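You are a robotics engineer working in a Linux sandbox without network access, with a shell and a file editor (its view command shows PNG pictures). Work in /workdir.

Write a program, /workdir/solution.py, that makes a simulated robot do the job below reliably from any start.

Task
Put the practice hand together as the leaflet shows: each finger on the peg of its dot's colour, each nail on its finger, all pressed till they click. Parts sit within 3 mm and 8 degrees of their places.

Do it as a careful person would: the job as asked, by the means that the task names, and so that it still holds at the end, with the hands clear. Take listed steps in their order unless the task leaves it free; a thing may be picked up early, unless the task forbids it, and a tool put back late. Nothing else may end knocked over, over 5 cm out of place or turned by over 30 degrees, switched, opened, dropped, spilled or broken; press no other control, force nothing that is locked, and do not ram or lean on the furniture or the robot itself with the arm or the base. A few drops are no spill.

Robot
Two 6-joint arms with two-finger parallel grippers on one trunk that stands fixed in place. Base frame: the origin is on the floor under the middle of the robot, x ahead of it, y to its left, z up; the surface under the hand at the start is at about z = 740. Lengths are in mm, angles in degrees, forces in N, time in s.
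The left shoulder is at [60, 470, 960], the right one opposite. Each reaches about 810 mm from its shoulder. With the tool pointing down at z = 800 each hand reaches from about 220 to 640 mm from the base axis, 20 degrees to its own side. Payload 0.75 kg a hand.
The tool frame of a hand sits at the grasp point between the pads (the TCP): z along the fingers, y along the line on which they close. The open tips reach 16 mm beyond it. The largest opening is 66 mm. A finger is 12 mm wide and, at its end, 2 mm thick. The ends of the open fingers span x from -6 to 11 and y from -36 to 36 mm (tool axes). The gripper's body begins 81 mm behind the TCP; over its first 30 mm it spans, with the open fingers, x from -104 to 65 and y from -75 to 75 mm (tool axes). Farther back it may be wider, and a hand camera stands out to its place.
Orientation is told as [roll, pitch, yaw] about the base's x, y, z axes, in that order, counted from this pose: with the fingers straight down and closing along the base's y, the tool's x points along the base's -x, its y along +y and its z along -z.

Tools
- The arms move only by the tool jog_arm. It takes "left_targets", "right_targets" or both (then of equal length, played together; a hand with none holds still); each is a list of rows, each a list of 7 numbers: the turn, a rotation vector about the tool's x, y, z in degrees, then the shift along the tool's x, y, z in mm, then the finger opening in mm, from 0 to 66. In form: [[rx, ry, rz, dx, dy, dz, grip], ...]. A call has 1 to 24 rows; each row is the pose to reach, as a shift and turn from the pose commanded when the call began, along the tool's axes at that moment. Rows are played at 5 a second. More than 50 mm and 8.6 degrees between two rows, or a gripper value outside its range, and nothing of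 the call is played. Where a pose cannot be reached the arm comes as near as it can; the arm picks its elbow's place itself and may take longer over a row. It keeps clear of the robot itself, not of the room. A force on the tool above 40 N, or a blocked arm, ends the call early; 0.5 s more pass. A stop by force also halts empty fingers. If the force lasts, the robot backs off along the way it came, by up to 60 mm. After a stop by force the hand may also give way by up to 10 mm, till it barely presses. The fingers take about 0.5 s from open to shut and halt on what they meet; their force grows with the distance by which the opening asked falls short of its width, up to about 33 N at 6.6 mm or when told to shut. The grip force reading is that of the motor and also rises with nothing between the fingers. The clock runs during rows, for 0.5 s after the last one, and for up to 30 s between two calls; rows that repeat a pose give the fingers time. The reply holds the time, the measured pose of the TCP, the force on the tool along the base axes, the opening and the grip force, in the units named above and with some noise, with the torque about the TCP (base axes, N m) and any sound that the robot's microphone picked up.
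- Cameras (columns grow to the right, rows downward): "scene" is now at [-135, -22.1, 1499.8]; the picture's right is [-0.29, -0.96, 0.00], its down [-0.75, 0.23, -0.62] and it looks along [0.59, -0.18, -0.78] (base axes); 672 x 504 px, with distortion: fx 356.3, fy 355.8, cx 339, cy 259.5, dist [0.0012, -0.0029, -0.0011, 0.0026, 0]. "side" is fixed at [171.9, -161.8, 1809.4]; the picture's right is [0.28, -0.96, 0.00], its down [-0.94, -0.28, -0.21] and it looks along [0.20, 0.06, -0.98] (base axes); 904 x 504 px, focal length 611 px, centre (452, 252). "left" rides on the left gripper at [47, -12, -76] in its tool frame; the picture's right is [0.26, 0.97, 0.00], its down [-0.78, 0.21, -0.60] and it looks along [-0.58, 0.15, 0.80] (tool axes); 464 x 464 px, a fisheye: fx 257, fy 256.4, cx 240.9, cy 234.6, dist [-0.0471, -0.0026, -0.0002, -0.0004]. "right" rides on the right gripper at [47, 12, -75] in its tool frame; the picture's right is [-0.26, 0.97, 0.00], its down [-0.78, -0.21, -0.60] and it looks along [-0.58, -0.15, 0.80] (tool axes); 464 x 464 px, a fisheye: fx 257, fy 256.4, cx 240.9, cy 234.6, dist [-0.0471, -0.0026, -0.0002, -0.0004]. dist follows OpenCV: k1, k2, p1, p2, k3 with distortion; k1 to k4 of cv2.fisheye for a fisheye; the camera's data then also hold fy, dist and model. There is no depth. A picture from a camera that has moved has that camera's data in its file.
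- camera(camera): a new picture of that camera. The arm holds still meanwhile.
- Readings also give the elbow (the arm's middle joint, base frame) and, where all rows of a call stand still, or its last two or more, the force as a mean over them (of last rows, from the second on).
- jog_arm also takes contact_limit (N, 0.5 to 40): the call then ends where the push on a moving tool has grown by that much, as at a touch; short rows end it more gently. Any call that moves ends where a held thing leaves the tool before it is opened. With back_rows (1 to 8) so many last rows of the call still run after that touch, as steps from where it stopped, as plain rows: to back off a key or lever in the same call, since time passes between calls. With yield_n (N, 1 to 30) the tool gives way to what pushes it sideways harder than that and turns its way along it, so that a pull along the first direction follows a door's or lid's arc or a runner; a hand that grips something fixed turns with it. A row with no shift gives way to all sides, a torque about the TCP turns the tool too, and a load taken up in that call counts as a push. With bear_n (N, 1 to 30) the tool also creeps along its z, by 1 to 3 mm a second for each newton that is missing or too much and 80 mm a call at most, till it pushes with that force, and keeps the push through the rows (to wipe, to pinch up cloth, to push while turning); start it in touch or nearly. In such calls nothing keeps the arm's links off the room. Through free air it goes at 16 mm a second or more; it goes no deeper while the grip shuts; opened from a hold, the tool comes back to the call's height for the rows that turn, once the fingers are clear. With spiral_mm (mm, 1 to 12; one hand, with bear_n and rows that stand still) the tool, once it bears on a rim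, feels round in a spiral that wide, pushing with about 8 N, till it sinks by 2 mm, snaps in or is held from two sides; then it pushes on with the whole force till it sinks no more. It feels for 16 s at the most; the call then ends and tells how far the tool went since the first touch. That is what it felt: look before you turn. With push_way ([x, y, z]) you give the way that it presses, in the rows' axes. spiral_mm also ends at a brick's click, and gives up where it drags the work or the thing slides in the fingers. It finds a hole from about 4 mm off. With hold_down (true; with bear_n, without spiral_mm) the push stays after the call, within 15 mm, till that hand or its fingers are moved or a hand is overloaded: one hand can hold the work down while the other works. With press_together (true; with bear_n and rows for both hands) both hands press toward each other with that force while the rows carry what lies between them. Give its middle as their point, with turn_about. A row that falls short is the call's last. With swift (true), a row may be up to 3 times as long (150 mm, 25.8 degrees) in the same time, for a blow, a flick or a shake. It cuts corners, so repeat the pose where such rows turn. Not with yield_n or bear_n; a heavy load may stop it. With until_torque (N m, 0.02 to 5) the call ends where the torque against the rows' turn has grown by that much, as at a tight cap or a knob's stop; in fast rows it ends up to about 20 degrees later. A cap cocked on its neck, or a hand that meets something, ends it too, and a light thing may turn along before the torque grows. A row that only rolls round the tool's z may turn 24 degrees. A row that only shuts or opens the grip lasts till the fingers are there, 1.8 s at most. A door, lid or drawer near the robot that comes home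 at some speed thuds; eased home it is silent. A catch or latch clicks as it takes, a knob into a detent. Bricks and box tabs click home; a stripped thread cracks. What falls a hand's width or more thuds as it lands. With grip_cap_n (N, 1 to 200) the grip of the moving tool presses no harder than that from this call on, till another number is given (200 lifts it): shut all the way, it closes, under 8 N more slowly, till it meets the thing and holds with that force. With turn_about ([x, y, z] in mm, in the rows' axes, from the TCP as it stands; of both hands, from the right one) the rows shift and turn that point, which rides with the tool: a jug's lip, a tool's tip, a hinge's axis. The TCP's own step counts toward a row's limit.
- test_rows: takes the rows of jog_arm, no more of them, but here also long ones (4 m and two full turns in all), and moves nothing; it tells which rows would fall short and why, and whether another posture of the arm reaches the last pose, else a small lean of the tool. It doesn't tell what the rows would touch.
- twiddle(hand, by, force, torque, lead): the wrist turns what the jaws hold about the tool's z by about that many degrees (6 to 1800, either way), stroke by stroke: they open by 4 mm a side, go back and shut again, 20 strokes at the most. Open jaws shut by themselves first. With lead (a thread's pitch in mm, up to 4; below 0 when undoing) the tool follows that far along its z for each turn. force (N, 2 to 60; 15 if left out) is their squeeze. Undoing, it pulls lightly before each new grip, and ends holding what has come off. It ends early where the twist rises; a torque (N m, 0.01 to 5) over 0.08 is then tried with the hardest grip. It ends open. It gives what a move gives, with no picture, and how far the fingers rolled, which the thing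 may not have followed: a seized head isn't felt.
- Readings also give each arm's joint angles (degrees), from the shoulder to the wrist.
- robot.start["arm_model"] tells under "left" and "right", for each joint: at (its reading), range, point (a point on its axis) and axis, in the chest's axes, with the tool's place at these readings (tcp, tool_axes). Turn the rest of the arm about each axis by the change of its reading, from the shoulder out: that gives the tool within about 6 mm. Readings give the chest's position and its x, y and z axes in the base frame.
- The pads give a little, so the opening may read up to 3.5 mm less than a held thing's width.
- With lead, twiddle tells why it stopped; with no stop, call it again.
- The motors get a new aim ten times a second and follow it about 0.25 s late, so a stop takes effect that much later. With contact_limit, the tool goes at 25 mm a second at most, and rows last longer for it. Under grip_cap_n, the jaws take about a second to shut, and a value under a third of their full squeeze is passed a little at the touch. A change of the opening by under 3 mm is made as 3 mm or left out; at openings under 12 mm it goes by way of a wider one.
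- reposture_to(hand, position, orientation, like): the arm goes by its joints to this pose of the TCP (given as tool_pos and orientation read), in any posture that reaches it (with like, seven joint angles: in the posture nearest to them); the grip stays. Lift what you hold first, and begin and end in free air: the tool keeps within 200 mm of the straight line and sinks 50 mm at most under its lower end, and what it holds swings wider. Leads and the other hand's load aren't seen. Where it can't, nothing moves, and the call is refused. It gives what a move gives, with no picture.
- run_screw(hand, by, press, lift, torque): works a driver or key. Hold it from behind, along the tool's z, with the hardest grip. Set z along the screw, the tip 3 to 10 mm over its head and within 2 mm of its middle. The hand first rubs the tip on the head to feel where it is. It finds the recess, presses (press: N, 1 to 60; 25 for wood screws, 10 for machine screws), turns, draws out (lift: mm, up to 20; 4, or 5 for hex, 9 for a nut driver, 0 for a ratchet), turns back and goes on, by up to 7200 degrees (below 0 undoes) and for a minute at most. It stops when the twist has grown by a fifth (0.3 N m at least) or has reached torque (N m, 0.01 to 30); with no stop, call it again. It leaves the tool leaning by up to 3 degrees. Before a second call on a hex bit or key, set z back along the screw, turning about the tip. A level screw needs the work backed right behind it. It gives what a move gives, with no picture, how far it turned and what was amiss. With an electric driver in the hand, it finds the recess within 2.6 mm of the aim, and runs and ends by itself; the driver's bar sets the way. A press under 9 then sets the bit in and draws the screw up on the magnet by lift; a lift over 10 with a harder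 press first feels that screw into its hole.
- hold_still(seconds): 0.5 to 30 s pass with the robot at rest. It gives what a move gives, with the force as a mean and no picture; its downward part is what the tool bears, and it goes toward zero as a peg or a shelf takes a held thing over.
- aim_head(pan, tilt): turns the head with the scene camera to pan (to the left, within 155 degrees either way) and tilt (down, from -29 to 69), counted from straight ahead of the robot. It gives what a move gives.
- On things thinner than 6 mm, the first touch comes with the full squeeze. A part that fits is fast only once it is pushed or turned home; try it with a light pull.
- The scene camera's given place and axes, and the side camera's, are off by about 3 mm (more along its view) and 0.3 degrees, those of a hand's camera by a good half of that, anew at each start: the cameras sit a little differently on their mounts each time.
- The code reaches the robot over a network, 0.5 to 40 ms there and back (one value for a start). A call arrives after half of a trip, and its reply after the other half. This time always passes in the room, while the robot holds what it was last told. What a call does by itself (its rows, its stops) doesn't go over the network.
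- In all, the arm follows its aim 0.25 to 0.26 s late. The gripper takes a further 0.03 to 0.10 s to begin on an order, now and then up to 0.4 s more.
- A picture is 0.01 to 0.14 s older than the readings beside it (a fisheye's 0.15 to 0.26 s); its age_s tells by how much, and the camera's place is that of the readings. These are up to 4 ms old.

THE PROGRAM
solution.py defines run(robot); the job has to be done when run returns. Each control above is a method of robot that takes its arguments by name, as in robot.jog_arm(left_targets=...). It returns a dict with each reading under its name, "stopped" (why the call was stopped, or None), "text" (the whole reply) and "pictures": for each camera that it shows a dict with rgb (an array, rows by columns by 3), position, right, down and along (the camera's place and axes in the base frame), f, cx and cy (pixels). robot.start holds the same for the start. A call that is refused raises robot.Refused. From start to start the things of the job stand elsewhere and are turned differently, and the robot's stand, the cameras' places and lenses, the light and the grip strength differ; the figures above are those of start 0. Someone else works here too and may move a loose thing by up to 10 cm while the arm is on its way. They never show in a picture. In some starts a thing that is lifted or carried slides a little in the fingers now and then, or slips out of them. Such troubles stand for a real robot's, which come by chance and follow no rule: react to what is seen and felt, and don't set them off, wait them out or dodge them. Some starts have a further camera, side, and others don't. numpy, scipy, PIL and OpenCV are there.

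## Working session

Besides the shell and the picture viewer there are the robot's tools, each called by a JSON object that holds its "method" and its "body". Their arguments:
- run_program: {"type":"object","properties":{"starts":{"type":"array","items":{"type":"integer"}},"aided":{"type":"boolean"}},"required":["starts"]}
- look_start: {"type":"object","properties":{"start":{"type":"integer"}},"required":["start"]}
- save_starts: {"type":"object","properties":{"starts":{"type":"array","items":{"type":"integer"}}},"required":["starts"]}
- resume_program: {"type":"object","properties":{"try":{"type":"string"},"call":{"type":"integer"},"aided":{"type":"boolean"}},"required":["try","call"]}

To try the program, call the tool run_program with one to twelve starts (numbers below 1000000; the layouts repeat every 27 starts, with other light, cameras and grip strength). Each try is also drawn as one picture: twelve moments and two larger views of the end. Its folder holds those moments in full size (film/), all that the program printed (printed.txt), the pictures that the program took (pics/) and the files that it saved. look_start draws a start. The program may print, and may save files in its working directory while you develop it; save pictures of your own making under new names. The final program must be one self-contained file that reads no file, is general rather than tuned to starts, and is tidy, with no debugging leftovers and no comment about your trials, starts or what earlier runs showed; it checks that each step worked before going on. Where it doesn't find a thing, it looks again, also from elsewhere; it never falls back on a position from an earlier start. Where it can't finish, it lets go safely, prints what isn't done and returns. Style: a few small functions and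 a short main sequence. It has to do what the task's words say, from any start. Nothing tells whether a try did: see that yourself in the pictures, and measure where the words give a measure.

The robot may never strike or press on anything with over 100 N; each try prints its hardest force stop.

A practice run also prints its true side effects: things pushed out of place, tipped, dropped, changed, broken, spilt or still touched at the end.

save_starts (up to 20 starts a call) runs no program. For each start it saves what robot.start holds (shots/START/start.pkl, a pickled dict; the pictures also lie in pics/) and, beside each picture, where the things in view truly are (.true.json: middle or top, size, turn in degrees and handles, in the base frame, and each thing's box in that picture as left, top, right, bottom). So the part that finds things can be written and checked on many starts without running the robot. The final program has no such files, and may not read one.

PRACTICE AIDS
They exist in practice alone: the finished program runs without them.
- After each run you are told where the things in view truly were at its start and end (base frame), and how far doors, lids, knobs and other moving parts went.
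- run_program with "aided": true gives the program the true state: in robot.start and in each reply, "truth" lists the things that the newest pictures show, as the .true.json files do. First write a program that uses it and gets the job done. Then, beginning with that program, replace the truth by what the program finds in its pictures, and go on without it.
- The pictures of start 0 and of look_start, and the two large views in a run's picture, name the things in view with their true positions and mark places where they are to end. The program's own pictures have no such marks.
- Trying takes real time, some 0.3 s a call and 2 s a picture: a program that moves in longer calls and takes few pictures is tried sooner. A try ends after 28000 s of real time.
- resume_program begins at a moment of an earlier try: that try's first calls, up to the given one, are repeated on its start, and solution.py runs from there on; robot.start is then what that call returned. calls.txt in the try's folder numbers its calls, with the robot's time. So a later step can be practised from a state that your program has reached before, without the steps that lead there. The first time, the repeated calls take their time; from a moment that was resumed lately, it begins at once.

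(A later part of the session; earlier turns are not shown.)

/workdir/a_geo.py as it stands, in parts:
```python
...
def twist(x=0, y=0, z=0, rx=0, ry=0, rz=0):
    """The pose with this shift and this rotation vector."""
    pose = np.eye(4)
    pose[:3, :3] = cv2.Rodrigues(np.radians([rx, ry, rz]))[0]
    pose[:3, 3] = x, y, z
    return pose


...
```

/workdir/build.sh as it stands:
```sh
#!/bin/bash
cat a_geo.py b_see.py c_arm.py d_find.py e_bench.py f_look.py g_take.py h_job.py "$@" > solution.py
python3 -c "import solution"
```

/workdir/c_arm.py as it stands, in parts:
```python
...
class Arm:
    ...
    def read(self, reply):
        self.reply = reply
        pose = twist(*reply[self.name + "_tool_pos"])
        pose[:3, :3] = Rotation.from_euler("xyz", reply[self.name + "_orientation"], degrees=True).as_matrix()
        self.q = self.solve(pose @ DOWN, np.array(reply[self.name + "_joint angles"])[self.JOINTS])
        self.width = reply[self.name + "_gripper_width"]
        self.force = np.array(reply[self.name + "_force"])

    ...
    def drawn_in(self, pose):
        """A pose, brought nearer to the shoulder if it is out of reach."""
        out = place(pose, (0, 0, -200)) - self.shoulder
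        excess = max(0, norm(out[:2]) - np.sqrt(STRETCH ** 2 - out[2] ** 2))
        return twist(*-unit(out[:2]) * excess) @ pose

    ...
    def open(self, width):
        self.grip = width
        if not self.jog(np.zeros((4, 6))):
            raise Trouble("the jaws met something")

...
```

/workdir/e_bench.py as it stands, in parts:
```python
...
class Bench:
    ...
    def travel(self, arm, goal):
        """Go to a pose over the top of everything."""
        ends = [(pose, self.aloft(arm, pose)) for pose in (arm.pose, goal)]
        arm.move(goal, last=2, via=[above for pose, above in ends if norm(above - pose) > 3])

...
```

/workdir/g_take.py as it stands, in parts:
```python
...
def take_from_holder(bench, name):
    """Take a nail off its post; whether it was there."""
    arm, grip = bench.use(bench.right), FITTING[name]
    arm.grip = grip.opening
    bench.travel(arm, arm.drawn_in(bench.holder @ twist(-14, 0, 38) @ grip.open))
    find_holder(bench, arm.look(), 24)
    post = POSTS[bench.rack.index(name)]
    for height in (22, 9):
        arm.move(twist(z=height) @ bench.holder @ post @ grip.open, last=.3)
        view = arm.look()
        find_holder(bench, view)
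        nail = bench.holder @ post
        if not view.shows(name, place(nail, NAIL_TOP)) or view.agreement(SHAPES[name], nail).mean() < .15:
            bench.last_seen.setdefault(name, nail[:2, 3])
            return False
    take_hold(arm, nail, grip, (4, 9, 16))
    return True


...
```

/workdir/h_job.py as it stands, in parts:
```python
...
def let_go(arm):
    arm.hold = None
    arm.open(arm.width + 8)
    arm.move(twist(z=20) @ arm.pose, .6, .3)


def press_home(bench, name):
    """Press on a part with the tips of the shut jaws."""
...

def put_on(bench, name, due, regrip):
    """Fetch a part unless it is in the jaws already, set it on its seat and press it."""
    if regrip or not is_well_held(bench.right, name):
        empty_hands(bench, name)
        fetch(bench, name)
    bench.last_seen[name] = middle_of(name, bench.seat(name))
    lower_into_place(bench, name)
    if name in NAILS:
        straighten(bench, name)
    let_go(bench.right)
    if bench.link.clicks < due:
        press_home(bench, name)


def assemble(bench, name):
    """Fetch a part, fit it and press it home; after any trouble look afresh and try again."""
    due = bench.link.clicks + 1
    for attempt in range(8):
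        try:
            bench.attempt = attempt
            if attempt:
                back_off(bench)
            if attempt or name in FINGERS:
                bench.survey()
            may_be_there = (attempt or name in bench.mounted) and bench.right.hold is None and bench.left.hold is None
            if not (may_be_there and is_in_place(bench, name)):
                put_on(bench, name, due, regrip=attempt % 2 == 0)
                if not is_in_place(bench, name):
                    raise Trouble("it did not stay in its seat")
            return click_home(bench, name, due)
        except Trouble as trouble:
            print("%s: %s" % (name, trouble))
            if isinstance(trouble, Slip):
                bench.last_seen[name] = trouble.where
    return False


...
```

```bash
cd /workdir && cat d_find.py dev.py ev.sh lg.sh
```

```text
# ----------------------------------------------------------------- finding

STEP = 2.0
GRID = np.stack(np.meshgrid(np.arange(120, 860, STEP), np.arange(-900, 480, STEP), indexing="ij"), -1)


def cells(points):
    """The rows and columns of the grid that some points lie over."""
    index = np.rint((points[..., :2] - GRID[0, 0]) / STEP).astype(int).clip(0, np.subtract(GRID.shape[:2], 1))
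    return index[..., 0], index[..., 1]


def relief(shape):
    """The height of a shape's top, all over the table."""
    heights = np.full(GRID.shape[:2], TABLE, np.float32)
    for z, k in sorted((z, k) for k, piece in enumerate(shape) for z in np.unique(piece.corners[:, 2].round())):
        upper = shape[k].corners[shape[k].corners[:, 2] > z - 2.5]
        hull = cv2.convexHull(np.column_stack(cells(upper)[::-1]).astype(np.int32))
        cv2.fillConvexPoly(heights, hull, max(z, TABLE))
    return heights


def grown(heights, margin):
    return cv2.dilate(heights, cv2.getStructuringElement(cv2.MORPH_ELLIPSE, (2 * round(margin / STEP) + 1,) * 2))


def clearance(heights, points, spare=0):
    """How far some points stay above a relief; there is no room at the platform that the robot stands on."""
    at_platform = (points[..., 0] < 190 + spare) & (np.abs(points[..., 2] - 807) < 45)
    return np.where(at_platform, -99, points[..., 2] - heights[cells(points)]).min(-1)


def seen_at(name):
    """The height at which a loose part is sought."""
    return 9 if name in FINGERS else 4


def flatten(view, heights):
    """A picture laid out on the grid."""
    points = place(inv(view.pose), np.dstack([GRID, heights]))
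    pixels = view.project(points)
    return view.look_up(pixels) * view.in_sight(points, pixels)[..., None]


def coloured_like(name, flat):
    """Where a flat picture has a part's colour."""
    (red, green, blue), light = flat.transpose(2, 0, 1), flat.mean(2)
    if name in FINGERS:
        return (red - blue > .22 * light + 6) & (green > blue)
    distances = {other: norm(flat / (light[..., None] + 1) - colour, axis=2) for other, colour in COLOURS.items()}
    nearest = distances[name] <= np.min(list(distances.values()), 0)
    if name == "white":
        return nearest & (light > 1.15 * cv2.medianBlur(light.clip(0, 255).astype(np.uint8), 25).clip(90))
    return nearest & (light > 20)


def oblongs(mask, length, width, share):
    """The places where a mask fills a share of an oblong of this size, the clearest first."""
    square = at_height(np.array(list(itertools.product(np.arange(-30, 31) * STEP, repeat=2))), 0)
    scores = []
    for turn in range(0, 180, 6):
        out = (np.abs(place(twist(rz=-turn), square)[:, :2]) - (length / 2, width / 2)).max(1).reshape(61, 61)
        inner, ring = out < 0, (out > 2) & (out < 8)
        scores.append(cv2.filter2D(mask.astype(np.float32), -1, inner / inner.sum() - ring / ring.sum()))
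    best, found = np.max(scores, 0), []
    for i, j in sorted(np.argwhere((best == grown(best, 10)) & (best > share)), key=lambda cell: -best[tuple(cell)]):
        spot = twist(*GRID[i, j], rz=6 * np.argmax([score[i, j] for score in scores]))
        if not any((np.abs((inv(other) @ spot)[:2, 3]) < (length * .6, width * .7)).all() for other in found):
            found.append(spot)
    return found


def rectangle(light, depth, width):
    """Where a map best steps up into a rectangle on all four sides: the steps' geometric mean, and the pose."""
    best = (-np.inf, None)
    a, b = round(depth / STEP / 2), round(width / STEP / 2)
    for turn in range(-60, 61, 3):
        warp = cv2.getRotationMatrix2D(np.array(light.shape[::-1]) / 2, -turn, 1) + [[0, 0, 0], [0, 0, 150]]
        turned = cv2.warpAffine(light, warp, (light.shape[1], light.shape[0] + 300), borderMode=cv2.BORDER_REPLICATE)
        bands = (cv2.blur(turned, (2 * b - 5, 3)), a, 0), (cv2.blur(turned, (3, 2 * a - 5)), b, 1)
        steps = [np.roll(band, side * (half - 3), axis) - np.roll(band, side * (half + 3), axis)
                 for band, half, axis in bands for side in (1, -1)]
        _, step, _, cell = cv2.minMaxLoc(np.clip(steps, 0, None).prod(0) ** .25)
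        if step > best[0]:
            cell = cv2.invertAffineTransform(warp) @ (*cell, 1)
            best = step, twist(*GRID[0, 0] + cell[::-1] * STEP, TABLE, rz=turn)
    return best


def leaflet_foot(light):
    """The middle of the standing leaflet's front edge; x points behind it."""
    mask = cv2.morphologyEx(((light > 1.3) & (GRID[..., 0] > 450)).astype(np.uint8), cv2.MORPH_CLOSE, np.ones((3, 3)))
    borders = cv2.findContours(mask, cv2.RETR_EXTERNAL, cv2.CHAIN_APPROX_NONE)[0]
    for border in sorted(borders, key=cv2.contourArea, reverse=True):
        patch = GRID[border[:, 0, 1], border[:, 0, 0]]
        left, right = (patch[(patch @ (-1.5, side)).argmax()] for side in (1, -1))
        if 350 < norm(left - right) < 480:
            return twist(*(left + right) / 2, TABLE, rz=np.degrees(np.arctan2(*(left - right) * (-1, 1))))
    return None




import pickle, time, sys, traceback
np.set_printoptions(precision=2, suppress=True, linewidth=200)
LOG = []; STATE = dict(bench=None, calls=0, t0=time.time())
def overlay(view, items, s=2):
    im = cv2.resize(np.clip(view.image, 0, 255).astype(np.uint8)[..., ::-1], None, fx=s, fy=s, interpolation=cv2.INTER_CUBIC)
    for pixels in items:
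        for u in pixels:
            cv2.circle(im, tuple(int(v) for v in ((u + .5) * s - .5) * 16), 12, (0, 255, 255), -1, cv2.LINE_AA, 4)
    return np.ascontiguousarray(im[::-1, ::-1]) if view.fisheye else im
def log(*a):
    print(*a, file=STATE['file']); STATE['file'].flush()
def eul(p): return np.r_[p[:3, 3], Rotation.from_matrix(p[:3, :3]).as_euler('xyz', degrees=True)].round(1)
def shape_name(shape):
    return 'base' if shape[0] is BASE[0] else next((n for n, s in SHAPES.items() if s is shape), 'other')
_fit = View.fit
def fit(self, shape, guess, doubt, reaches=(6, 4, 3, 2, 2)):
    pose, share = _fit(self, shape, guess, doubt, reaches)
    who = sys._getframe(1).f_code.co_name
    if who in ('weigh', 'read_dot'): return pose, share
    note(self, who, shape, guess, pose, share)
    return pose, share
def note(self, who, shape, guess, pose, share):
    if not hasattr(self, 'number'):
        self.number = len(LOG); self.marks = []
        LOG.append(dict(tag=who, view={k: v for k, v in self.__dict__.items() if k not in ('hiding', 'marks', 'image')}, fits=[], mounted=dict(STATE['bench'].mounted) if STATE['bench'] else {}, tool=getattr(self, 'tool', None)))
        LOG[-1]['view']['image'] = np.clip(self.image.round(), 0, 255).astype(np.uint8)
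    e = LOG[self.number]
    e['fits'].append((who, shape_name(shape), guess, pose, share))
    px = self.outline(shape, pose)[1]
    if share > .3: self.marks.append(px)
    cv2.imwrite(f"ov_{self.number:03d}_{e['tag']}.jpg", overlay(self, self.marks))
    log(f'   [{self.number}] {who} {shape_name(shape)} {share:.2f} n{len(px)}', untwist(inv(guess) @ pose))
View.fit = fit
_read_dot = read_dot
def read_dot(bench, view, spot):
    name, pose = _read_dot(bench, view, spot)
    if name: note(view, 'read_dot', SHAPES[name], pose, pose, .99)
    return name, pose
_look_at = Bench.look_at
def look_at(self, spot, *a):
    v = _look_at(self, spot, *a); log('  look_at', spot, v.tool[0]); note(v, 'look', [Piece([oblong(3, 3, 0)], GREY)], twist(*spot, TABLE), twist(*spot, TABLE), .5); STATE['view'] = v; return v
Bench.look_at = look_at
_examine = examine
def examine(bench, name, fits, *a):
    log('   fits', [(round(f[0]), round(bank(f[2] @ f[1]))) for f in sorted(fits, key=first)[::-1][:4]])
    r = _examine(bench, name, fits, *a)
    if r is not None: note(STATE['view'], 'examine', loose_shape(name), r, r, STATE['view'].agreement(loose_shape(name), r).mean())
    return r
_look = Arm.look
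def look(self):
    v = _look(self); v.tool = (self.name, self.pose, self.width, self.q, self.offset, self.mount); return v
Arm.look = look
_rect = rectangle
def rectangle(*a):
    r = _rect(*a); log('   rectangle', a[1], round(r[0], 2), untwist(r[1])); return r
_move = Arm.move
def move(self, goal, *a, **k):
    q0, aim0 = self.q, self.aim
    _move(self, goal, *a, **k)
    if STATE.get('moves', True):
        log('         mv', sys._getframe(1).f_code.co_name, self.name[0], 'miss', place(self.pose, (0, 0, TIP_Z)) - place(goal, (0, 0, TIP_Z)), 'st', round(self.stretch(goal)), 'want', (self.joints_for(goal) - q0)[:3], 'short', (self.joints_for(goal) - self.q), 'trim', self.trim, 'slack', self.slack)
Arm.move = move
_call = Link.call
def call(self, control, **kw):
    r = _call(self, control, **kw)
    STATE['calls'] += 1; STATE['clock'] = r.get('clock', STATE.get('clock'))
    if r.get('truth'): STATE['truth'] = r['truth']
    f = sys._getframe(1); chain = []
    while f and len(chain) < 5: chain.append(f.f_code.co_name); f = f.f_back
    extra = [l for l in r['text'].split('\n') if not l.startswith(('left_', 'right_', 'chest', 'head ', 'clock', 'right joints', 'left joints', 'stops so')) and l.strip() and 'picture' not in l]
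    if extra and control != 'camera' or 'heard' in r['text'] or 'press' in chain or 'feel' in chain:
        n = 'left' if 'left_targets' in kw else 'right'
        log('      ', STATE['calls'], [c for c in chain if c not in ('jog', 'play', 'g')][:2], r.get(n + '_tool_pos'), 'F', r.get(n + '_force'), 'w', r.get(n + '_gripper_width'), [e[:100] for e in extra] or '')
    return r
Link.call = call
_sight = sight
def sight(*a):
    r = _sight(*a); log('      miss', r, 'hold', untwist(inv(a[0].right.hold) @ DOWN @ twist(-PAD_X, 0, -TIP_Z))); return r
_terr = Trouble.__init__
def terr(self, *a): _terr(self, *a); log('TROUBLE', *a, 'call', STATE['calls'])
Trouble.__init__ = terr
def traced(f):
    def g(*a, **k):
        names = [x for x in a if isinstance(x, str)] + [x.name for x in a if isinstance(x, Arm)]
        b = STATE['bench']
        log(f.__name__, *names, 'call', STATE['calls'], 'clock', STATE.get('clock'), 'real', round(time.time() - STATE['t0']))
        if f.__name__ == 'assemble' and not STATE.get('resumed'): checkpoint(a[1])
        r = f(*a, **k)
        if f.__name__ == 'plan_relay': log('   plan', r[0].name, 'cost %.1f' % r[1].cost, 'tool', eul(a[2] @ r[1].open @ DOWN), 'open', r[1].opening, 'release', eul(r[3] @ DOWN), 'lie', eul(r[3] @ inv(r[1].shut)))
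        if f.__name__ in ('locate', 'examine'): log('   at', r if r is None else eul(r), [(t['centre'], t['yaw'], t['tilt']) for t in STATE.get('truth', []) if a[1] in t['name']])
        if f.__name__ == 'take_hold': log('   width', a[0].width, 'off', untwist(a[0].hold @ a[2].shut))
        if f.__name__ == 'is_in_place':
            log('   ->', r, 'clicks', b.link.clicks, 'of', len(b.mounted), 'askew', untwist(inv(SEATS[a[1]]) @ b.mounted.get(a[1], SEATS[a[1]]))[[1, 5]], [(t['name'], t['centre'], t['yaw'], t['tilt']) for t in STATE.get('truth', []) if a[1] in t['name'] or 'base' in t['name']])
        return r
    g.__name__ = f.__name__
    return g
def checkpoint(name):
    import os
    if os.path.exists(f'state_{name}.pkl'): name += '2'
    b = STATE['bench']
    d = {k: v for k, v in b.__dict__.items() if k not in ('link', 'right', 'left')} | dict(overview=None)
    arms = {n: {k: v for k, v in getattr(b, n).__dict__.items() if k not in ('link', 'reply')} for n in ('right', 'left')}
    pickle.dump((d, arms, STATE['calls'], b.link.clicks), open(f'state_{name}.pkl', 'wb'))
def revive(robot, path):
    d, arms, STATE['calls'], clicks = pickle.load(open(path, 'rb'))
    b = Bench.__new__(Bench); b.__dict__.update(d); b.link = Link(robot); b.link.clicks = clicks
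    for n, s in arms.items():
        A = Arm.__new__(Arm); A.__dict__.update(s); A.link = b.link; A.reply = robot.start; setattr(b, n, A)
        if 'lead' in s: del A.lead; A.trim, A.slack = np.zeros(6), np.array([.13, .1, .03, .13, .2, .13]); A.hold = None; A.read(robot.start); A.relax()
    if not hasattr(b, 'random'): b.random, b.attempt, b.overview, b.last_seen, b.loose = np.random.default_rng(0), 0, None, {}, []
    STATE['bench'] = b
    return b
for _n in 'locate examine take_hold pick_up plan_relay fetch take_from_holder lower_into_place let_go press_home is_in_place assemble put_down clear_away straighten'.split():
    if _n in globals(): globals()[_n] = traced(globals()[_n])
Bench.calibrate = traced(Bench.calibrate)
_init = Bench.__init__
def init(self, robot):
    _init(self, robot); STATE['bench'] = self
Bench.__init__ = init
_run = run
def run(robot):
    STATE['file'] = open('log.txt', 'w')
    try:
        (main if 'main' in globals() else _run)(robot)
    except BaseException:
        log(traceback.format_exc()); raise
    finally:
        pickle.dump(LOG, open('log.pkl', 'wb'))
#!/bin/bash
for d in "$@"; do echo == $d; grep -E "^DROP|^RESULT|TROUBLE|   plan |   at |   width|Traceback|Error|-> |force" $d/log.txt | uniq | python3 -c "
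import sys,re
for l in sys.stdin:
    l=l.rstrip(); n=[float(x) for x in re.findall(r'-?\d+\.?\d*(?:e[-+]\d+)?',l)]
    if l.startswith('   at [') : print('  at %.0f,%.0f,%.0f bank %.0f pitch %.0f yaw %.0f'%tuple(n[:6]), '| true tilt %.0f'%n[-1] if len(n)>6 else '', end='')
    elif l.startswith('   plan'): print(' | %s c%.1f tool %.0f,%.0f open %.0f rel %.0f,%.0f lie %.0f,%.0f z%.1f bank %.0f'%(l.split()[1][0],n[0],n[4],n[5],n[7],n[11],n[12],n[14],n[15],n[16],n[17]), end='')
    elif l.startswith('   width'): print(' | w %.1f'%n[0])
    else: print(l[:130])
"; done
#!/bin/bash
# usage: lg.sh rundir from-part [to-part]
awk -v a="assemble $2 " -v b="assemble ${3:-zzz} " 'index($0,a)==1{p=1} index($0,b)==1{p=0} p' $1/log.txt | cut -c1-${W:-150}
```

```bash
cd /workdir && mkdir -p old/v10 && cp a_geo.py b_see.py c_arm.py d_find.py e_bench.py f_look.py g_take.py h_job.py old/v10/ && python3 - <<'E'
import re
s=open('g_take.py').read()
a="    bench.travel(arm, arm.drawn_in(bench.holder @ twist(-14, 0, 38) @ grip.open))\n"
b="    over = twist(18 + (0, 12, -10)[bench.attempt % 3], 0, 48 + 10 * (bench.attempt % 2))\n    bench.travel(arm, arm.drawn_in(bench.holder @ over @ grip.open))\n"
assert a in s
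open('g_take.py','w').write(s.replace(a,b))
s=open('h_job.py').read()
a="""    let_go(bench.right)
    if bench.link.clicks < due:
        press_home(bench, name)
"""
b="""    let_go(bench.right)
    press_home(bench, name)
"""
assert a in s
s=s.replace(a,b).replace("def put_on(bench, name, due, regrip):","def put_on(bench, name, regrip):").replace("put_on(bench, name, due, regrip=attempt % 2 == 0)","put_on(bench, name, regrip=attempt % 2 == 0)")
open('h_job.py','w').write(s)
E
./build.sh dev.py; W=200 ./lg.sh runs/052_start2047 pink red | grep -v " mv " | tail -40
```

```text
assemble pink call 414 clock 795.3 real 652
fetch pink call 414 clock 795.3 real 652
take_from_holder pink call 414 clock 795.3 real 652
   [89] find_holder other 0.99 n192 [ 0.9  -0.04  0.09 -0.05  0.01  0.02]
   [90] find_holder other 0.99 n215 [0.48 0.42 0.29 0.03 0.07 0.06]
   [91] find_holder other 0.99 n219 [ 0.82  0.23  0.14  0.08  0.06 -0.07]
take_hold right call 420 clock 803.3 real 660
   width 14.8 off [ 0.18  0.31  0.18 -0.03  0.12 -0.09]
lower_into_place pink call 425 clock 814.0 real 669
   [92] sight pink 0.95 n37 [-0.44 -0.55  0.3  -0.03 -1.46  0.06]
   [92] find_hand base 0.97 n378 [-0.3   0.35 -0.03  0.06  0.04 -0.02]
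   [92] find_hand base 0.97 n378 [-0.   -0.01  0.02  0.02  0.05 -0.  ]
   [92] find_play other 0.96 n49 [-0.09  0.   -0.   -0.   -0.   -0.12]
      miss [-0.25 -3.14 40.47 -0.36 -1.32  0.42] hold [-0.38  0.24 -1.12  0.01  1.34 -0.15]
   [93] sight pink 1.00 n37 [-0.02 -0.06 -0.02 -0.02 -0.16 -0.02]
   [93] find_hand base 0.95 n376 [-0.01 -0.25 -0.04 -0.01 -0.02  0.04]
   [93] find_play other 0.93 n55 [-0.09  0.03  0.   -0.   -0.    0.09]
      miss [ 0.06 -0.58 24.23 -0.06 -0.28  0.02] hold [-0.36  0.31 -1.1   0.03  1.5  -0.13]
   [94] sight pink 1.00 n37 [-0.01  0.09  0.13 -0.01 -0.53 -0.03]
   [94] find_hand base 0.92 n367 [ 0.01  0.05  0.11 -0.04  0.06 -0.06]
   [94] find_play other 0.80 n54 [-0.07  0.01  0.   -0.    0.    0.03]
      miss [-0.41  0.36 13.24  0.02 -0.56  0.06] hold [-0.36  0.22 -1.23  0.04  2.03 -0.09]
   [95] sight pink 0.97 n37 [-0.   -0.06  0.06  0.02 -0.08 -0.01]
   [95] find_hand base 0.95 n376 [ 0.38  0.07  0.21 -0.06  0.04  0.05]
   [95] find_play other 0.90 n57 [-0.04  0.05  0.   -0.    0.    0.23]
      miss [ 0.02 -0.1  10.03  0.05 -0.11 -0.47] hold [-0.36  0.27 -1.29  0.02  2.11 -0.09]
   [96] sight pink 1.00 n38 [-0.06  0.01  0.05 -0.07  0.22 -0.1 ]
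   [96] find_hand base 0.92 n380 [-0.5  -0.1  -0.46 -0.08  0.05 -0.03]
   [96] find_play other 0.80 n56 [-0.05  0.07 -0.01 -0.   -0.    0.25]
      miss [ 0.13  0.54  1.33  0.01  0.14 -0.18] hold [-0.29  0.26 -1.34  0.09  1.89  0.02]
straighten pink call 441 clock 837.6 real 693
let_go right call 441 clock 837.6 real 693
       442 ['open', 'let_go'] [445.5, -204.4, 782.5] F [-1.8, -0.7, 0.9] w 22.6 ['heard: snap']
is_in_place pink call 443 clock 841.6 real 696
   [97] find_hand base 0.90 n484 [-0.34  0.25  0.31  0.07  0.01  0.03]
   [97] find_hand base 0.90 n484 [-0.   -0.01 -0.01  0.01  0.04  0.  ]
   [97] find_play other 0.90 n63 [-0.    0.1   0.   -0.    0.   -0.72]
   [97] is_in_place pink 1.00 n41 [ 0.41 -0.1   0.78 -0.04 -0.3  -1.28]
   -> True clicks 7 of 7 askew [ 0.43 -0.49] []
```

{"method": "run_program", "body": {"starts": [2039,2047,2048,2053,2054,2055,2056,2057,2058,2059,2060,2061]}}

```text
start 2039: the program ran to its end; ended at 1036 s after 584 calls; force stops 0; side effects: none; picture: runs/053_start2039/film.png
truly, at the start (base frame, mm): practice thumb middle [319.0, 147.0, 748.0], turned -127.0 degrees; red false nail middle [604.0, -588.0, 768.0], turned -4.0 degrees; practice index finger middle [510.0, 158.0, 748.0], turned -20.0 degrees; pink false nail middle [548.0, -483.0, 768.0], turned -42.0 degrees; practice middle finger middle [516.0, -26.0, 748.0], turned 149.0 degrees; white false nail middle [584.0, -554.0, 768.0], turned -58.0 degrees; practice ring finger middle [360.0, 41.0, 748.0], turned 110.0 degrees; purple false nail middle [621.0, -624.0, 768.0], turned -74.0 degrees; practice little finger middle [330.0, -176.0, 748.0], turned -49.0 degrees; teal false nail middle [566.0, -517.0, 768.0], turned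 -90.0 degrees; practice hand base middle [520.0, -250.0, 766.0], turned -90.0 degrees
truly, at the end (base frame, mm): practice thumb middle [536.0, -170.0, 762.0], turned -90.0 degrees; red false nail middle [523.0, -147.0, 764.0], turned -91.0 degrees; practice index finger middle [469.0, -214.0, 762.0], turned -90.0 degrees; pink false nail middle [437.0, -202.0, 764.0], turned -90.0 degrees; practice middle finger middle [456.0, -246.0, 762.0], turned -89.0 degrees; white false nail middle [416.0, -244.0, 764.0], turned -91.0 degrees; practice ring finger middle [462.0, -279.0, 762.0], turned -90.0 degrees; purple false nail middle [426.0, -287.0, 764.0], turned -91.0 degrees; practice little finger middle [481.0, -308.0, 762.0], turned -90.0 degrees; teal false nail middle [455.0, -321.0, 764.0], turned -90.0 degrees
all ten parts are in place and have clicked

start 2047: the program ran to its end; ended at 1064 s after 584 calls; force stops 0; side effects: none; picture: runs/053_start2047/film.png
truly, at the start (base frame, mm): practice thumb middle [421.0, 68.0, 748.0], turned 126.0 degrees; red false nail middle [356.0, -550.0, 768.0], turned -31.0 degrees; practice index finger middle [583.0, 136.0, 748.0], turned 31.0 degrees; pink false nail middle [353.0, -432.0, 768.0], turned -69.0 degrees; practice middle finger middle [433.0, -62.0, 748.0], turned -25.0 degrees; white false nail middle [354.0, -511.0, 768.0], turned -85.0 degrees; practice ring finger middle [318.0, 204.0, 748.0], turned -164.0 degrees; purple false nail middle [356.0, -591.0, 768.0], turned -101.0 degrees; practice little finger middle [560.0, -12.0, 748.0], turned 57.0 degrees; teal false nail middle [354.0, -470.0, 768.0], turned -117.0 degrees; practice hand base middle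 [520.0, -250.0, 766.0], turned -90.0 degrees
truly, at the end (base frame, mm): practice thumb middle [536.0, -170.0, 762.0], turned -90.0 degrees; red false nail middle [522.0, -147.0, 764.0], turned -89.0 degrees; practice index finger middle [469.0, -213.0, 762.0], turned -90.0 degrees; pink false nail middle [438.0, -202.0, 764.0], turned -92.0 degrees; practice middle finger middle [456.0, -246.0, 762.0], turned -90.0 degrees; white false nail middle [416.0, -243.0, 764.0], turned -88.0 degrees; practice ring finger middle [462.0, -279.0, 762.0], turned -90.0 degrees; purple false nail middle [426.0, -287.0, 764.0], turned -89.0 degrees; practice little finger middle [481.0, -308.0, 762.0], turned -90.0 degrees; teal false nail middle [455.0, -321.0, 764.0], turned -91.0 degrees; nail holder middle [359.0, -512.0, 755.0], turned -89.0 degrees
all ten parts are in place and have clicked

start 2048: the program ran to its end; ended at 1095 s after 597 calls; force stops 0; side effects: none; picture: runs/053_start2048/film.png
truly, at the start (base frame, mm): practice thumb middle [346.0, 91.0, 748.0], turned 27.0 degrees; red false nail middle [462.0, -561.0, 768.0], turned -54.0 degrees; practice index finger middle [460.0, 68.0, 748.0], turned -169.0 degrees; pink false nail middle [505.0, -450.0, 768.0], turned -92.0 degrees; practice middle finger middle [345.0, -44.0, 748.0], turned -85.0 degrees; white false nail middle [475.0, -524.0, 768.0], turned -108.0 degrees; practice ring finger middle [241.0, 107.0, 748.0], turned 19.0 degrees; purple false nail middle [447.0, -598.0, 768.0], turned -124.0 degrees; practice little finger middle [513.0, -39.0, 748.0], turned 29.0 degrees; teal false nail middle [491.0, -487.0, 768.0], turned -140.0 degrees; practice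 hand base middle [420.0, -250.0, 766.0], turned -90.0 degrees
truly, at the end (base frame, mm): practice thumb middle [436.0, -170.0, 762.0], turned -90.0 degrees; red false nail middle [422.0, -147.0, 764.0], turned -89.0 degrees; practice index finger middle [369.0, -213.0, 762.0], turned -90.0 degrees; pink false nail middle [337.0, -202.0, 764.0], turned -91.0 degrees; practice middle finger middle [356.0, -246.0, 762.0], turned -90.0 degrees; white false nail middle [316.0, -242.0, 764.0], turned -91.0 degrees; practice ring finger middle [362.0, -279.0, 762.0], turned -90.0 degrees; purple false nail middle [326.0, -286.0, 764.0], turned -92.0 degrees; practice little finger middle [381.0, -307.0, 762.0], turned -91.0 degrees; teal false nail middle [355.0, -320.0, 764.0], turned -92.0 degrees; nail holder middle [482.0, -527.0, 755.0], turned -111.0 degrees
all ten parts are in place and have clicked

start 2053: the program ran to its end; ended at 1502 s after 801 calls; force stops 2, the hardest at 45 N; side effects: none; picture: runs/053_start2053/film.png
truly, at the start (base frame, mm): practice thumb middle [248.0, 152.0, 748.0], turned -140.0 degrees; red false nail middle [415.0, -537.0, 768.0], turned 4.0 degrees; practice index finger middle [509.0, -42.0, 748.0], turned 111.0 degrees; pink false nail middle [346.0, -441.0, 768.0], turned -34.0 degrees; practice middle finger middle [377.0, 195.0, 748.0], turned -28.0 degrees; white false nail middle [392.0, -506.0, 768.0], turned -50.0 degrees; practice ring finger middle [527.0, 46.0, 748.0], turned 56.0 degrees; purple false nail middle [438.0, -570.0, 768.0], turned -66.0 degrees; practice little finger middle [408.0, -17.0, 748.0], turned 29.0 degrees; teal false nail middle [368.0, -472.0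, 768.0], turned -82.0 degrees; practice hand base middle [370.0, -250.0, 766.0], turned -90.0 degrees
truly, at the end (base frame, mm): practice thumb middle [386.0, -170.0, 762.0], turned -89.0 degrees; red false nail middle [371.0, -148.0, 764.0], turned -89.0 degrees; practice index finger middle [319.0, -213.0, 762.0], turned -90.0 degrees; pink false nail middle [287.0, -202.0, 764.0], turned -91.0 degrees; practice middle finger middle [306.0, -245.0, 762.0], turned -90.0 degrees; white false nail middle [266.0, -242.0, 764.0], turned -91.0 degrees; practice ring finger middle [312.0, -279.0, 762.0], turned -90.0 degrees; purple false nail middle [276.0, -286.0, 764.0], turned -90.0 degrees; practice little finger middle [331.0, -308.0, 762.0], turned -90.0 degrees; teal false nail middle [305.0, -321.0, 764.0], turned -91.0 degrees; nail holder middle [396.0, -501.0, 755.0], turned -54.0 degrees
thumb: it is not where it was
white: it slipped out of the jaws
white: the right arm met something
white: the right arm met something
white: it slipped out of the jaws
white: it slipped out of the jaws
all ten parts are in place and have clicked

start 2054: the program ran to its end; ended at 1087 s after 593 calls; force stops 1, the hardest at 41 N; side effects: none; picture: runs/053_start2054/film.png
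truly, at the start (base frame, mm): practice thumb middle [639.0, 135.0, 748.0], turned 174.0 degrees; red false nail middle [336.0, -493.0, 768.0], turned -66.0 degrees; practice index finger middle [320.0, 290.0, 748.0], turned 127.0 degrees; pink false nail middle [402.0, -394.0, 768.0], turned -104.0 degrees; practice middle finger middle [327.0, 123.0, 748.0], turned 9.0 degrees; white false nail middle [357.0, -460.0, 768.0], turned -120.0 degrees; practice ring finger middle [506.0, 89.0, 748.0], turned -137.0 degrees; purple false nail middle [312.0, -526.0, 768.0], turned -136.0 degrees; practice little finger middle [408.0, 95.0, 748.0], turned -68.0 degrees; teal false nail middle [380.0, -426.0, 768.0], turned -152.0 degrees; practice hand base middle [470.0, -150.0, 766.0], turned -90.0 degrees
truly, at the end (base frame, mm): practice thumb middle [486.0, -70.0, 762.0], turned -90.0 degrees; red false nail middle [472.0, -48.0, 764.0], turned -90.0 degrees; practice index finger middle [419.0, -114.0, 762.0], turned -89.0 degrees; pink false nail middle [387.0, -103.0, 764.0], turned -90.0 degrees; practice middle finger middle [406.0, -146.0, 762.0], turned -90.0 degrees; white false nail middle [366.0, -142.0, 764.0], turned -90.0 degrees; practice ring finger middle [412.0, -179.0, 762.0], turned -90.0 degrees; purple false nail middle [376.0, -186.0, 764.0], turned -91.0 degrees; practice little finger middle [431.0, -208.0, 762.0], turned -90.0 degrees; teal false nail middle [405.0, -221.0, 764.0], turned -90.0 degrees; nail holder middle [361.0, -463.0, 755.0], turned -124.0 degrees
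all ten parts are in place and have clicked

start 2055: the program ran to its end; ended at 1003 s after 559 calls; force stops 0; side effects: none; picture: runs/053_start2055/film.png
truly, at the start (base frame, mm): practice thumb middle [520.0, -171.0, 748.0], turned -174.0 degrees; red false nail middle [495.0, -725.0, 768.0], turned -27.0 degrees; practice index finger middle [579.0, 145.0, 748.0], turned 145.0 degrees; pink false nail middle [484.0, -607.0, 768.0], turned -65.0 degrees; practice middle finger middle [356.0, 58.0, 748.0], turned -153.0 degrees; white false nail middle [491.0, -687.0, 768.0], turned -81.0 degrees; practice ring finger middle [403.0, -65.0, 748.0], turned 79.0 degrees; purple false nail middle [498.0, -765.0, 768.0], turned -97.0 degrees; practice little finger middle [559.0, -51.0, 748.0], turned 120.0 degrees; teal false nail middle [488.0, -646.0, 768.0], turned -113.0 degrees; practice hand base middle [470.0, -350.0, 766.0], turned -90.0 degrees
truly, at the end (base frame, mm): practice thumb middle [486.0, -270.0, 762.0], turned -90.0 degrees; red false nail middle [473.0, -247.0, 764.0], turned -90.0 degrees; practice index finger middle [420.0, -313.0, 762.0], turned -91.0 degrees; pink false nail middle [388.0, -301.0, 764.0], turned -90.0 degrees; practice middle finger middle [406.0, -346.0, 762.0], turned -90.0 degrees; white false nail middle [366.0, -342.0, 764.0], turned -91.0 degrees; practice ring finger middle [412.0, -379.0, 762.0], turned -90.0 degrees; purple false nail middle [376.0, -387.0, 764.0], turned -90.0 degrees; practice little finger middle [431.0, -408.0, 762.0], turned -90.0 degrees; teal false nail middle [405.0, -421.0, 764.0], turned -91.0 degrees; nail holder middle [499.0, -688.0, 755.0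], turned -85.0 degrees
all ten parts are in place and have clicked

start 2056: the program ran to its end; ended at 1160 s after 632 calls; force stops 0; side effects: none; picture: runs/053_start2056/film.png
truly, at the start (base frame, mm): practice thumb middle [284.0, 144.0, 748.0], turned 180.0 degrees; red false nail middle [282.0, -490.0, 768.0], turned -39.0 degrees; practice index finger middle [477.0, 283.0, 748.0], turned -57.0 degrees; pink false nail middle [295.0, -372.0, 768.0], turned -77.0 degrees; practice middle finger middle [235.0, -100.0, 748.0], turned -153.0 degrees; white false nail middle [285.0, -451.0, 768.0], turned -93.0 degrees; practice ring finger middle [422.0, 98.0, 748.0], turned 115.0 degrees; purple false nail middle [276.0, -530.0, 768.0], turned -109.0 degrees; practice little finger middle [435.0, -21.0, 748.0], turned 99.0 degrees; teal false nail middle [291.0, -410.0, 768.0], turned -125.0 degrees; practice hand base middle [420.0, -200.0, 766.0], turned -90.0 degrees; practice hand leaflet middle [696.0, -95.0, 873.0], turned -100.0 degrees; nail holder middle [291.0, -451.0, 755.0], turned -97.0 degrees
truly, at the end (base frame, mm): practice thumb middle [436.0, -120.0, 762.0], turned -90.0 degrees; red false nail middle [422.0, -97.0, 764.0], turned -90.0 degrees; practice index finger middle [370.0, -163.0, 762.0], turned -90.0 degrees; pink false nail middle [338.0, -151.0, 764.0], turned -91.0 degrees; practice middle finger middle [356.0, -196.0, 762.0], turned -90.0 degrees; white false nail middle [316.0, -193.0, 764.0], turned -90.0 degrees; practice ring finger middle [362.0, -229.0, 762.0], turned -91.0 degrees; purple false nail middle [326.0, -236.0, 764.0], turned -91.0 degrees; practice little finger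 middle [381.0, -258.0, 762.0], turned -90.0 degrees; teal false nail middle [355.0, -271.0, 764.0], turned -90.0 degrees; nail holder middle [290.0, -450.0, 755.0], turned -96.0 degrees
index: it is not where it was
all ten parts are in place and have clicked

start 2057: the program ran to its end; ended at 2112 s after 1077 calls; force stops 2, the hardest at 41 N; side effects: none; picture: runs/053_start2057/film.png
truly, at the start (base frame, mm): practice thumb middle [621.0, -66.0, 748.0], turned -143.0 degrees; red false nail middle [474.0, -668.0, 768.0], turned -23.0 degrees; practice index finger middle [337.0, 158.0, 748.0], turned 89.0 degrees; pink false nail middle [454.0, -551.0, 768.0], turned -61.0 degrees; practice middle finger middle [516.0, -98.0, 748.0], turned 58.0 degrees; white false nail middle [466.0, -630.0, 768.0], turned -77.0 degrees; practice ring finger middle [378.0, 27.0, 748.0], turned -77.0 degrees; purple false nail middle [479.0, -708.0, 768.0], turned -93.0 degrees; practice little finger middle [295.0, -124.0, 748.0], turned 64.0 degrees; teal false nail middle [460.0, -590.0, 768.0], turned -109.0 degrees; practice hand base middle [470.0, -300.0, 766.0], turned -90.0 degrees
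truly, at the end (base frame, mm): practice thumb middle [486.0, -220.0, 762.0], turned -89.0 degrees; red false nail middle [472.0, -198.0, 764.0], turned -90.0 degrees; practice index finger middle [419.0, -264.0, 762.0], turned -90.0 degrees; pink false nail middle [387.0, -252.0, 764.0], turned -90.0 degrees; practice middle finger middle [406.0, -296.0, 762.0], turned -90.0 degrees; white false nail middle [366.0, -293.0, 764.0], turned -89.0 degrees; practice ring finger middle [412.0, -329.0, 762.0], turned -90.0 degrees; purple false nail middle [376.0, -337.0, 764.0], turned -90.0 degrees; practice little finger middle [431.0, -358.0, 762.0], turned -90.0 degrees; teal false nail middle [405.0, -371.0, 764.0], turned -90.0 degrees; nail holder middle [469.0, -629.0, 755.0], turned -82.0 degrees
thumb: it does not come to lie well
thumb: it does not come to lie well
thumb: the right arm met something
thumb: the right arm met something
thumb: it does not come to lie well
all ten parts are in place and have clicked

start 2058: the program ran to its end; ended at 946 s after 539 calls; force stops 0; side effects: none; picture: runs/053_start2058/film.png
truly, at the start (base frame, mm): practice thumb middle [409.0, 86.0, 748.0], turned -116.0 degrees; red false nail middle [317.0, -626.0, 768.0], turned -50.0 degrees; practice index finger middle [415.0, -93.0, 748.0], turned -70.0 degrees; pink false nail middle [352.0, -513.0, 768.0], turned -88.0 degrees; practice middle finger middle [595.0, -110.0, 748.0], turned -53.0 degrees; white false nail middle [327.0, -589.0, 768.0], turned -104.0 degrees; practice ring finger middle [515.0, -54.0, 748.0], turned -4.0 degrees; purple false nail middle [304.0, -664.0, 768.0], turned -120.0 degrees; practice little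 finger middle [263.0, -106.0, 748.0], turned -22.0 degrees; teal false nail middle [340.0, -550.0, 768.0], turned -136.0 degrees; practice hand base middle [470.0, -300.0, 766.0], turned -90.0 degrees; nail holder middle [333.0, -590.0, 755.0], turned -108.0 degrees
truly, at the end (base frame, mm): practice thumb middle [486.0, -220.0, 762.0], turned -90.0 degrees; red false nail middle [472.0, -197.0, 764.0], turned -90.0 degrees; practice index finger middle [419.0, -263.0, 762.0], turned -90.0 degrees; pink false nail middle [387.0, -252.0, 764.0], turned -89.0 degrees; practice middle finger middle [406.0, -296.0, 762.0], turned -90.0 degrees; white false nail middle [366.0, -293.0, 764.0], turned -91.0 degrees; practice ring finger middle [412.0, -329.0, 762.0], turned -90.0 degrees; purple false nail middle [376.0, -336.0, 764.0], turned -93.0 degrees; practice little finger middle [431.0, -357.0, 762.0], turned -90.0 degrees; teal false nail middle [405.0, -371.0, 764.0], turned -92.0 degrees; nail holder middle [332.0, -590.0, 755.0], turned -107.0 degrees
all ten parts are in place and have clicked

start 2059: the program ran to its end; ended at 1041 s after 583 calls; force stops 0; side effects: none; picture: runs/053_start2059/film.png
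truly, at the start (base frame, mm): practice thumb middle [324.0, -13.0, 748.0], turned -26.0 degrees; red false nail middle [521.0, -546.0, 768.0], turned -1.0 degrees; practice index finger middle [301.0, 192.0, 748.0], turned 42.0 degrees; pink false nail middle [460.0, -444.0, 768.0], turned -39.0 degrees; practice middle finger middle [407.0, -12.0, 748.0], turned -8.0 degrees; white false nail middle [500.0, -513.0, 768.0], turned -55.0 degrees; practice ring finger middle [561.0, 157.0, 748.0], turned 49.0 degrees; purple false nail middle [540.0, -581.0, 768.0], turned -71.0 degrees; practice little finger middle [478.0, 271.0, 748.0], turned 152.0 degrees; teal false nail middle [480.0, -477.0, 768.0], turned -87.0 degrees; practice hand base middle [470.0, -200.0, 766.0], turned -90.0 degrees
truly, at the end (base frame, mm): practice thumb middle [485.0, -120.0, 762.0], turned -88.0 degrees; red false nail middle [471.0, -98.0, 764.0], turned -89.0 degrees; practice index finger middle [419.0, -164.0, 762.0], turned -90.0 degrees; pink false nail middle [387.0, -152.0, 764.0], turned -90.0 degrees; practice middle finger middle [406.0, -196.0, 762.0], turned -90.0 degrees; white false nail middle [366.0, -193.0, 764.0], turned -90.0 degrees; practice ring finger middle [412.0, -229.0, 762.0], turned -90.0 degrees; purple false nail middle [376.0, -236.0, 764.0], turned -90.0 degrees; practice little finger middle [431.0, -258.0, 762.0], turned -90.0 degrees; teal false nail middle [405.0, -271.0, 764.0], turned -90.0 degrees
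ring: it is not where it was
all ten parts are in place and have clicked

start 2060: the program ran to its end; ended at 1018 s after 569 calls; force stops 0; side effects: none; picture: runs/053_start2060/film.png
truly, at the start (base frame, mm): practice thumb middle [472.0, 9.0, 748.0], turned 18.0 degrees; red false nail middle [332.0, -543.0, 768.0], turned -69.0 degrees; practice index finger middle [350.0, 205.0, 748.0], turned -127.0 degrees; pink false nail middle [403.0, -447.0, 768.0], turned -107.0 degrees; practice middle finger middle [316.0, 6.0, 748.0], turned 106.0 degrees; white false nail middle [355.0, -511.0, 768.0], turned -123.0 degrees; practice ring finger middle [470.0, 158.0, 748.0], turned 132.0 degrees; purple false nail middle [308.0, -575.0, 768.0], turned -139.0 degrees; practice little finger middle [319.0, 80.0, 748.0], turned 115.0 degrees; teal false nail middle [380.0, -479.0, 768.0], turned -155.0 degrees; practice hand base middle [420.0, -200.0, 766.0], turned -90.0 degrees
truly, at the end (base frame, mm): practice thumb middle [436.0, -120.0, 762.0], turned -90.0 degrees; red false nail middle [422.0, -98.0, 764.0], turned -89.0 degrees; practice index finger middle [369.0, -164.0, 762.0], turned -90.0 degrees; pink false nail middle [337.0, -152.0, 764.0], turned -92.0 degrees; practice middle finger middle [357.0, -195.0, 762.0], turned -90.0 degrees; white false nail middle [317.0, -192.0, 764.0], turned -90.0 degrees; practice ring finger middle [362.0, -229.0, 762.0], turned -90.0 degrees; purple false nail middle [326.0, -236.0, 764.0], turned -90.0 degrees; practice little finger middle [381.0, -258.0, 762.0], turned -90.0 degrees; teal false nail middle [355.0, -271.0, 764.0], turned -90.0 degrees; nail holder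 middle [359.0, -514.0, 755.0], turned -126.0 degrees
all ten parts are in place and have clicked

start 2061: the program ran to its end; ended at 1091 s after 593 calls; force stops 0; side effects: none; picture: runs/053_start2061/film.png
truly, at the start (base frame, mm): practice thumb middle [467.0, 107.0, 748.0], turned 164.0 degrees; red false nail middle [340.0, -485.0, 768.0], turned -33.0 degrees; practice index finger middle [357.0, 312.0, 748.0], turned 7.0 degrees; pink false nail middle [342.0, -366.0, 768.0], turned -71.0 degrees; practice middle finger middle [291.0, 109.0, 748.0], turned 21.0 degrees; white false nail middle [339.0, -446.0, 768.0], turned -87.0 degrees; practice ring finger middle [254.0, 248.0, 748.0], turned 171.0 degrees; purple false nail middle [338.0, -525.0, 768.0], turned -103.0 degrees; practice little finger middle [378.0, 64.0, 748.0], turned 149.0 degrees; teal false nail middle [341.0, -405.0, 768.0], turned -119.0 degrees; practice hand base middle [420.0, -150.0, 766.0], turned -90.0 degrees
truly, at the end (base frame, mm): practice thumb middle [436.0, -70.0, 762.0], turned -90.0 degrees; red false nail middle [422.0, -48.0, 764.0], turned -90.0 degrees; practice index finger middle [369.0, -113.0, 762.0], turned -90.0 degrees; pink false nail middle [338.0, -102.0, 764.0], turned -91.0 degrees; practice middle finger middle [356.0, -146.0, 762.0], turned -90.0 degrees; white false nail middle [316.0, -143.0, 764.0], turned -90.0 degrees; practice ring finger middle [362.0, -179.0, 762.0], turned -90.0 degrees; purple false nail middle [326.0, -186.0, 764.0], turned -91.0 degrees; practice little finger middle [381.0, -208.0, 762.0], turned -90.0 degrees; teal false nail middle [355.0, -221.0, 764.0], turned -91.0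 degrees; nail holder middle [347.0, -446.0, 755.0], turned -91.0 degrees
all ten parts are in place and have clicked
```

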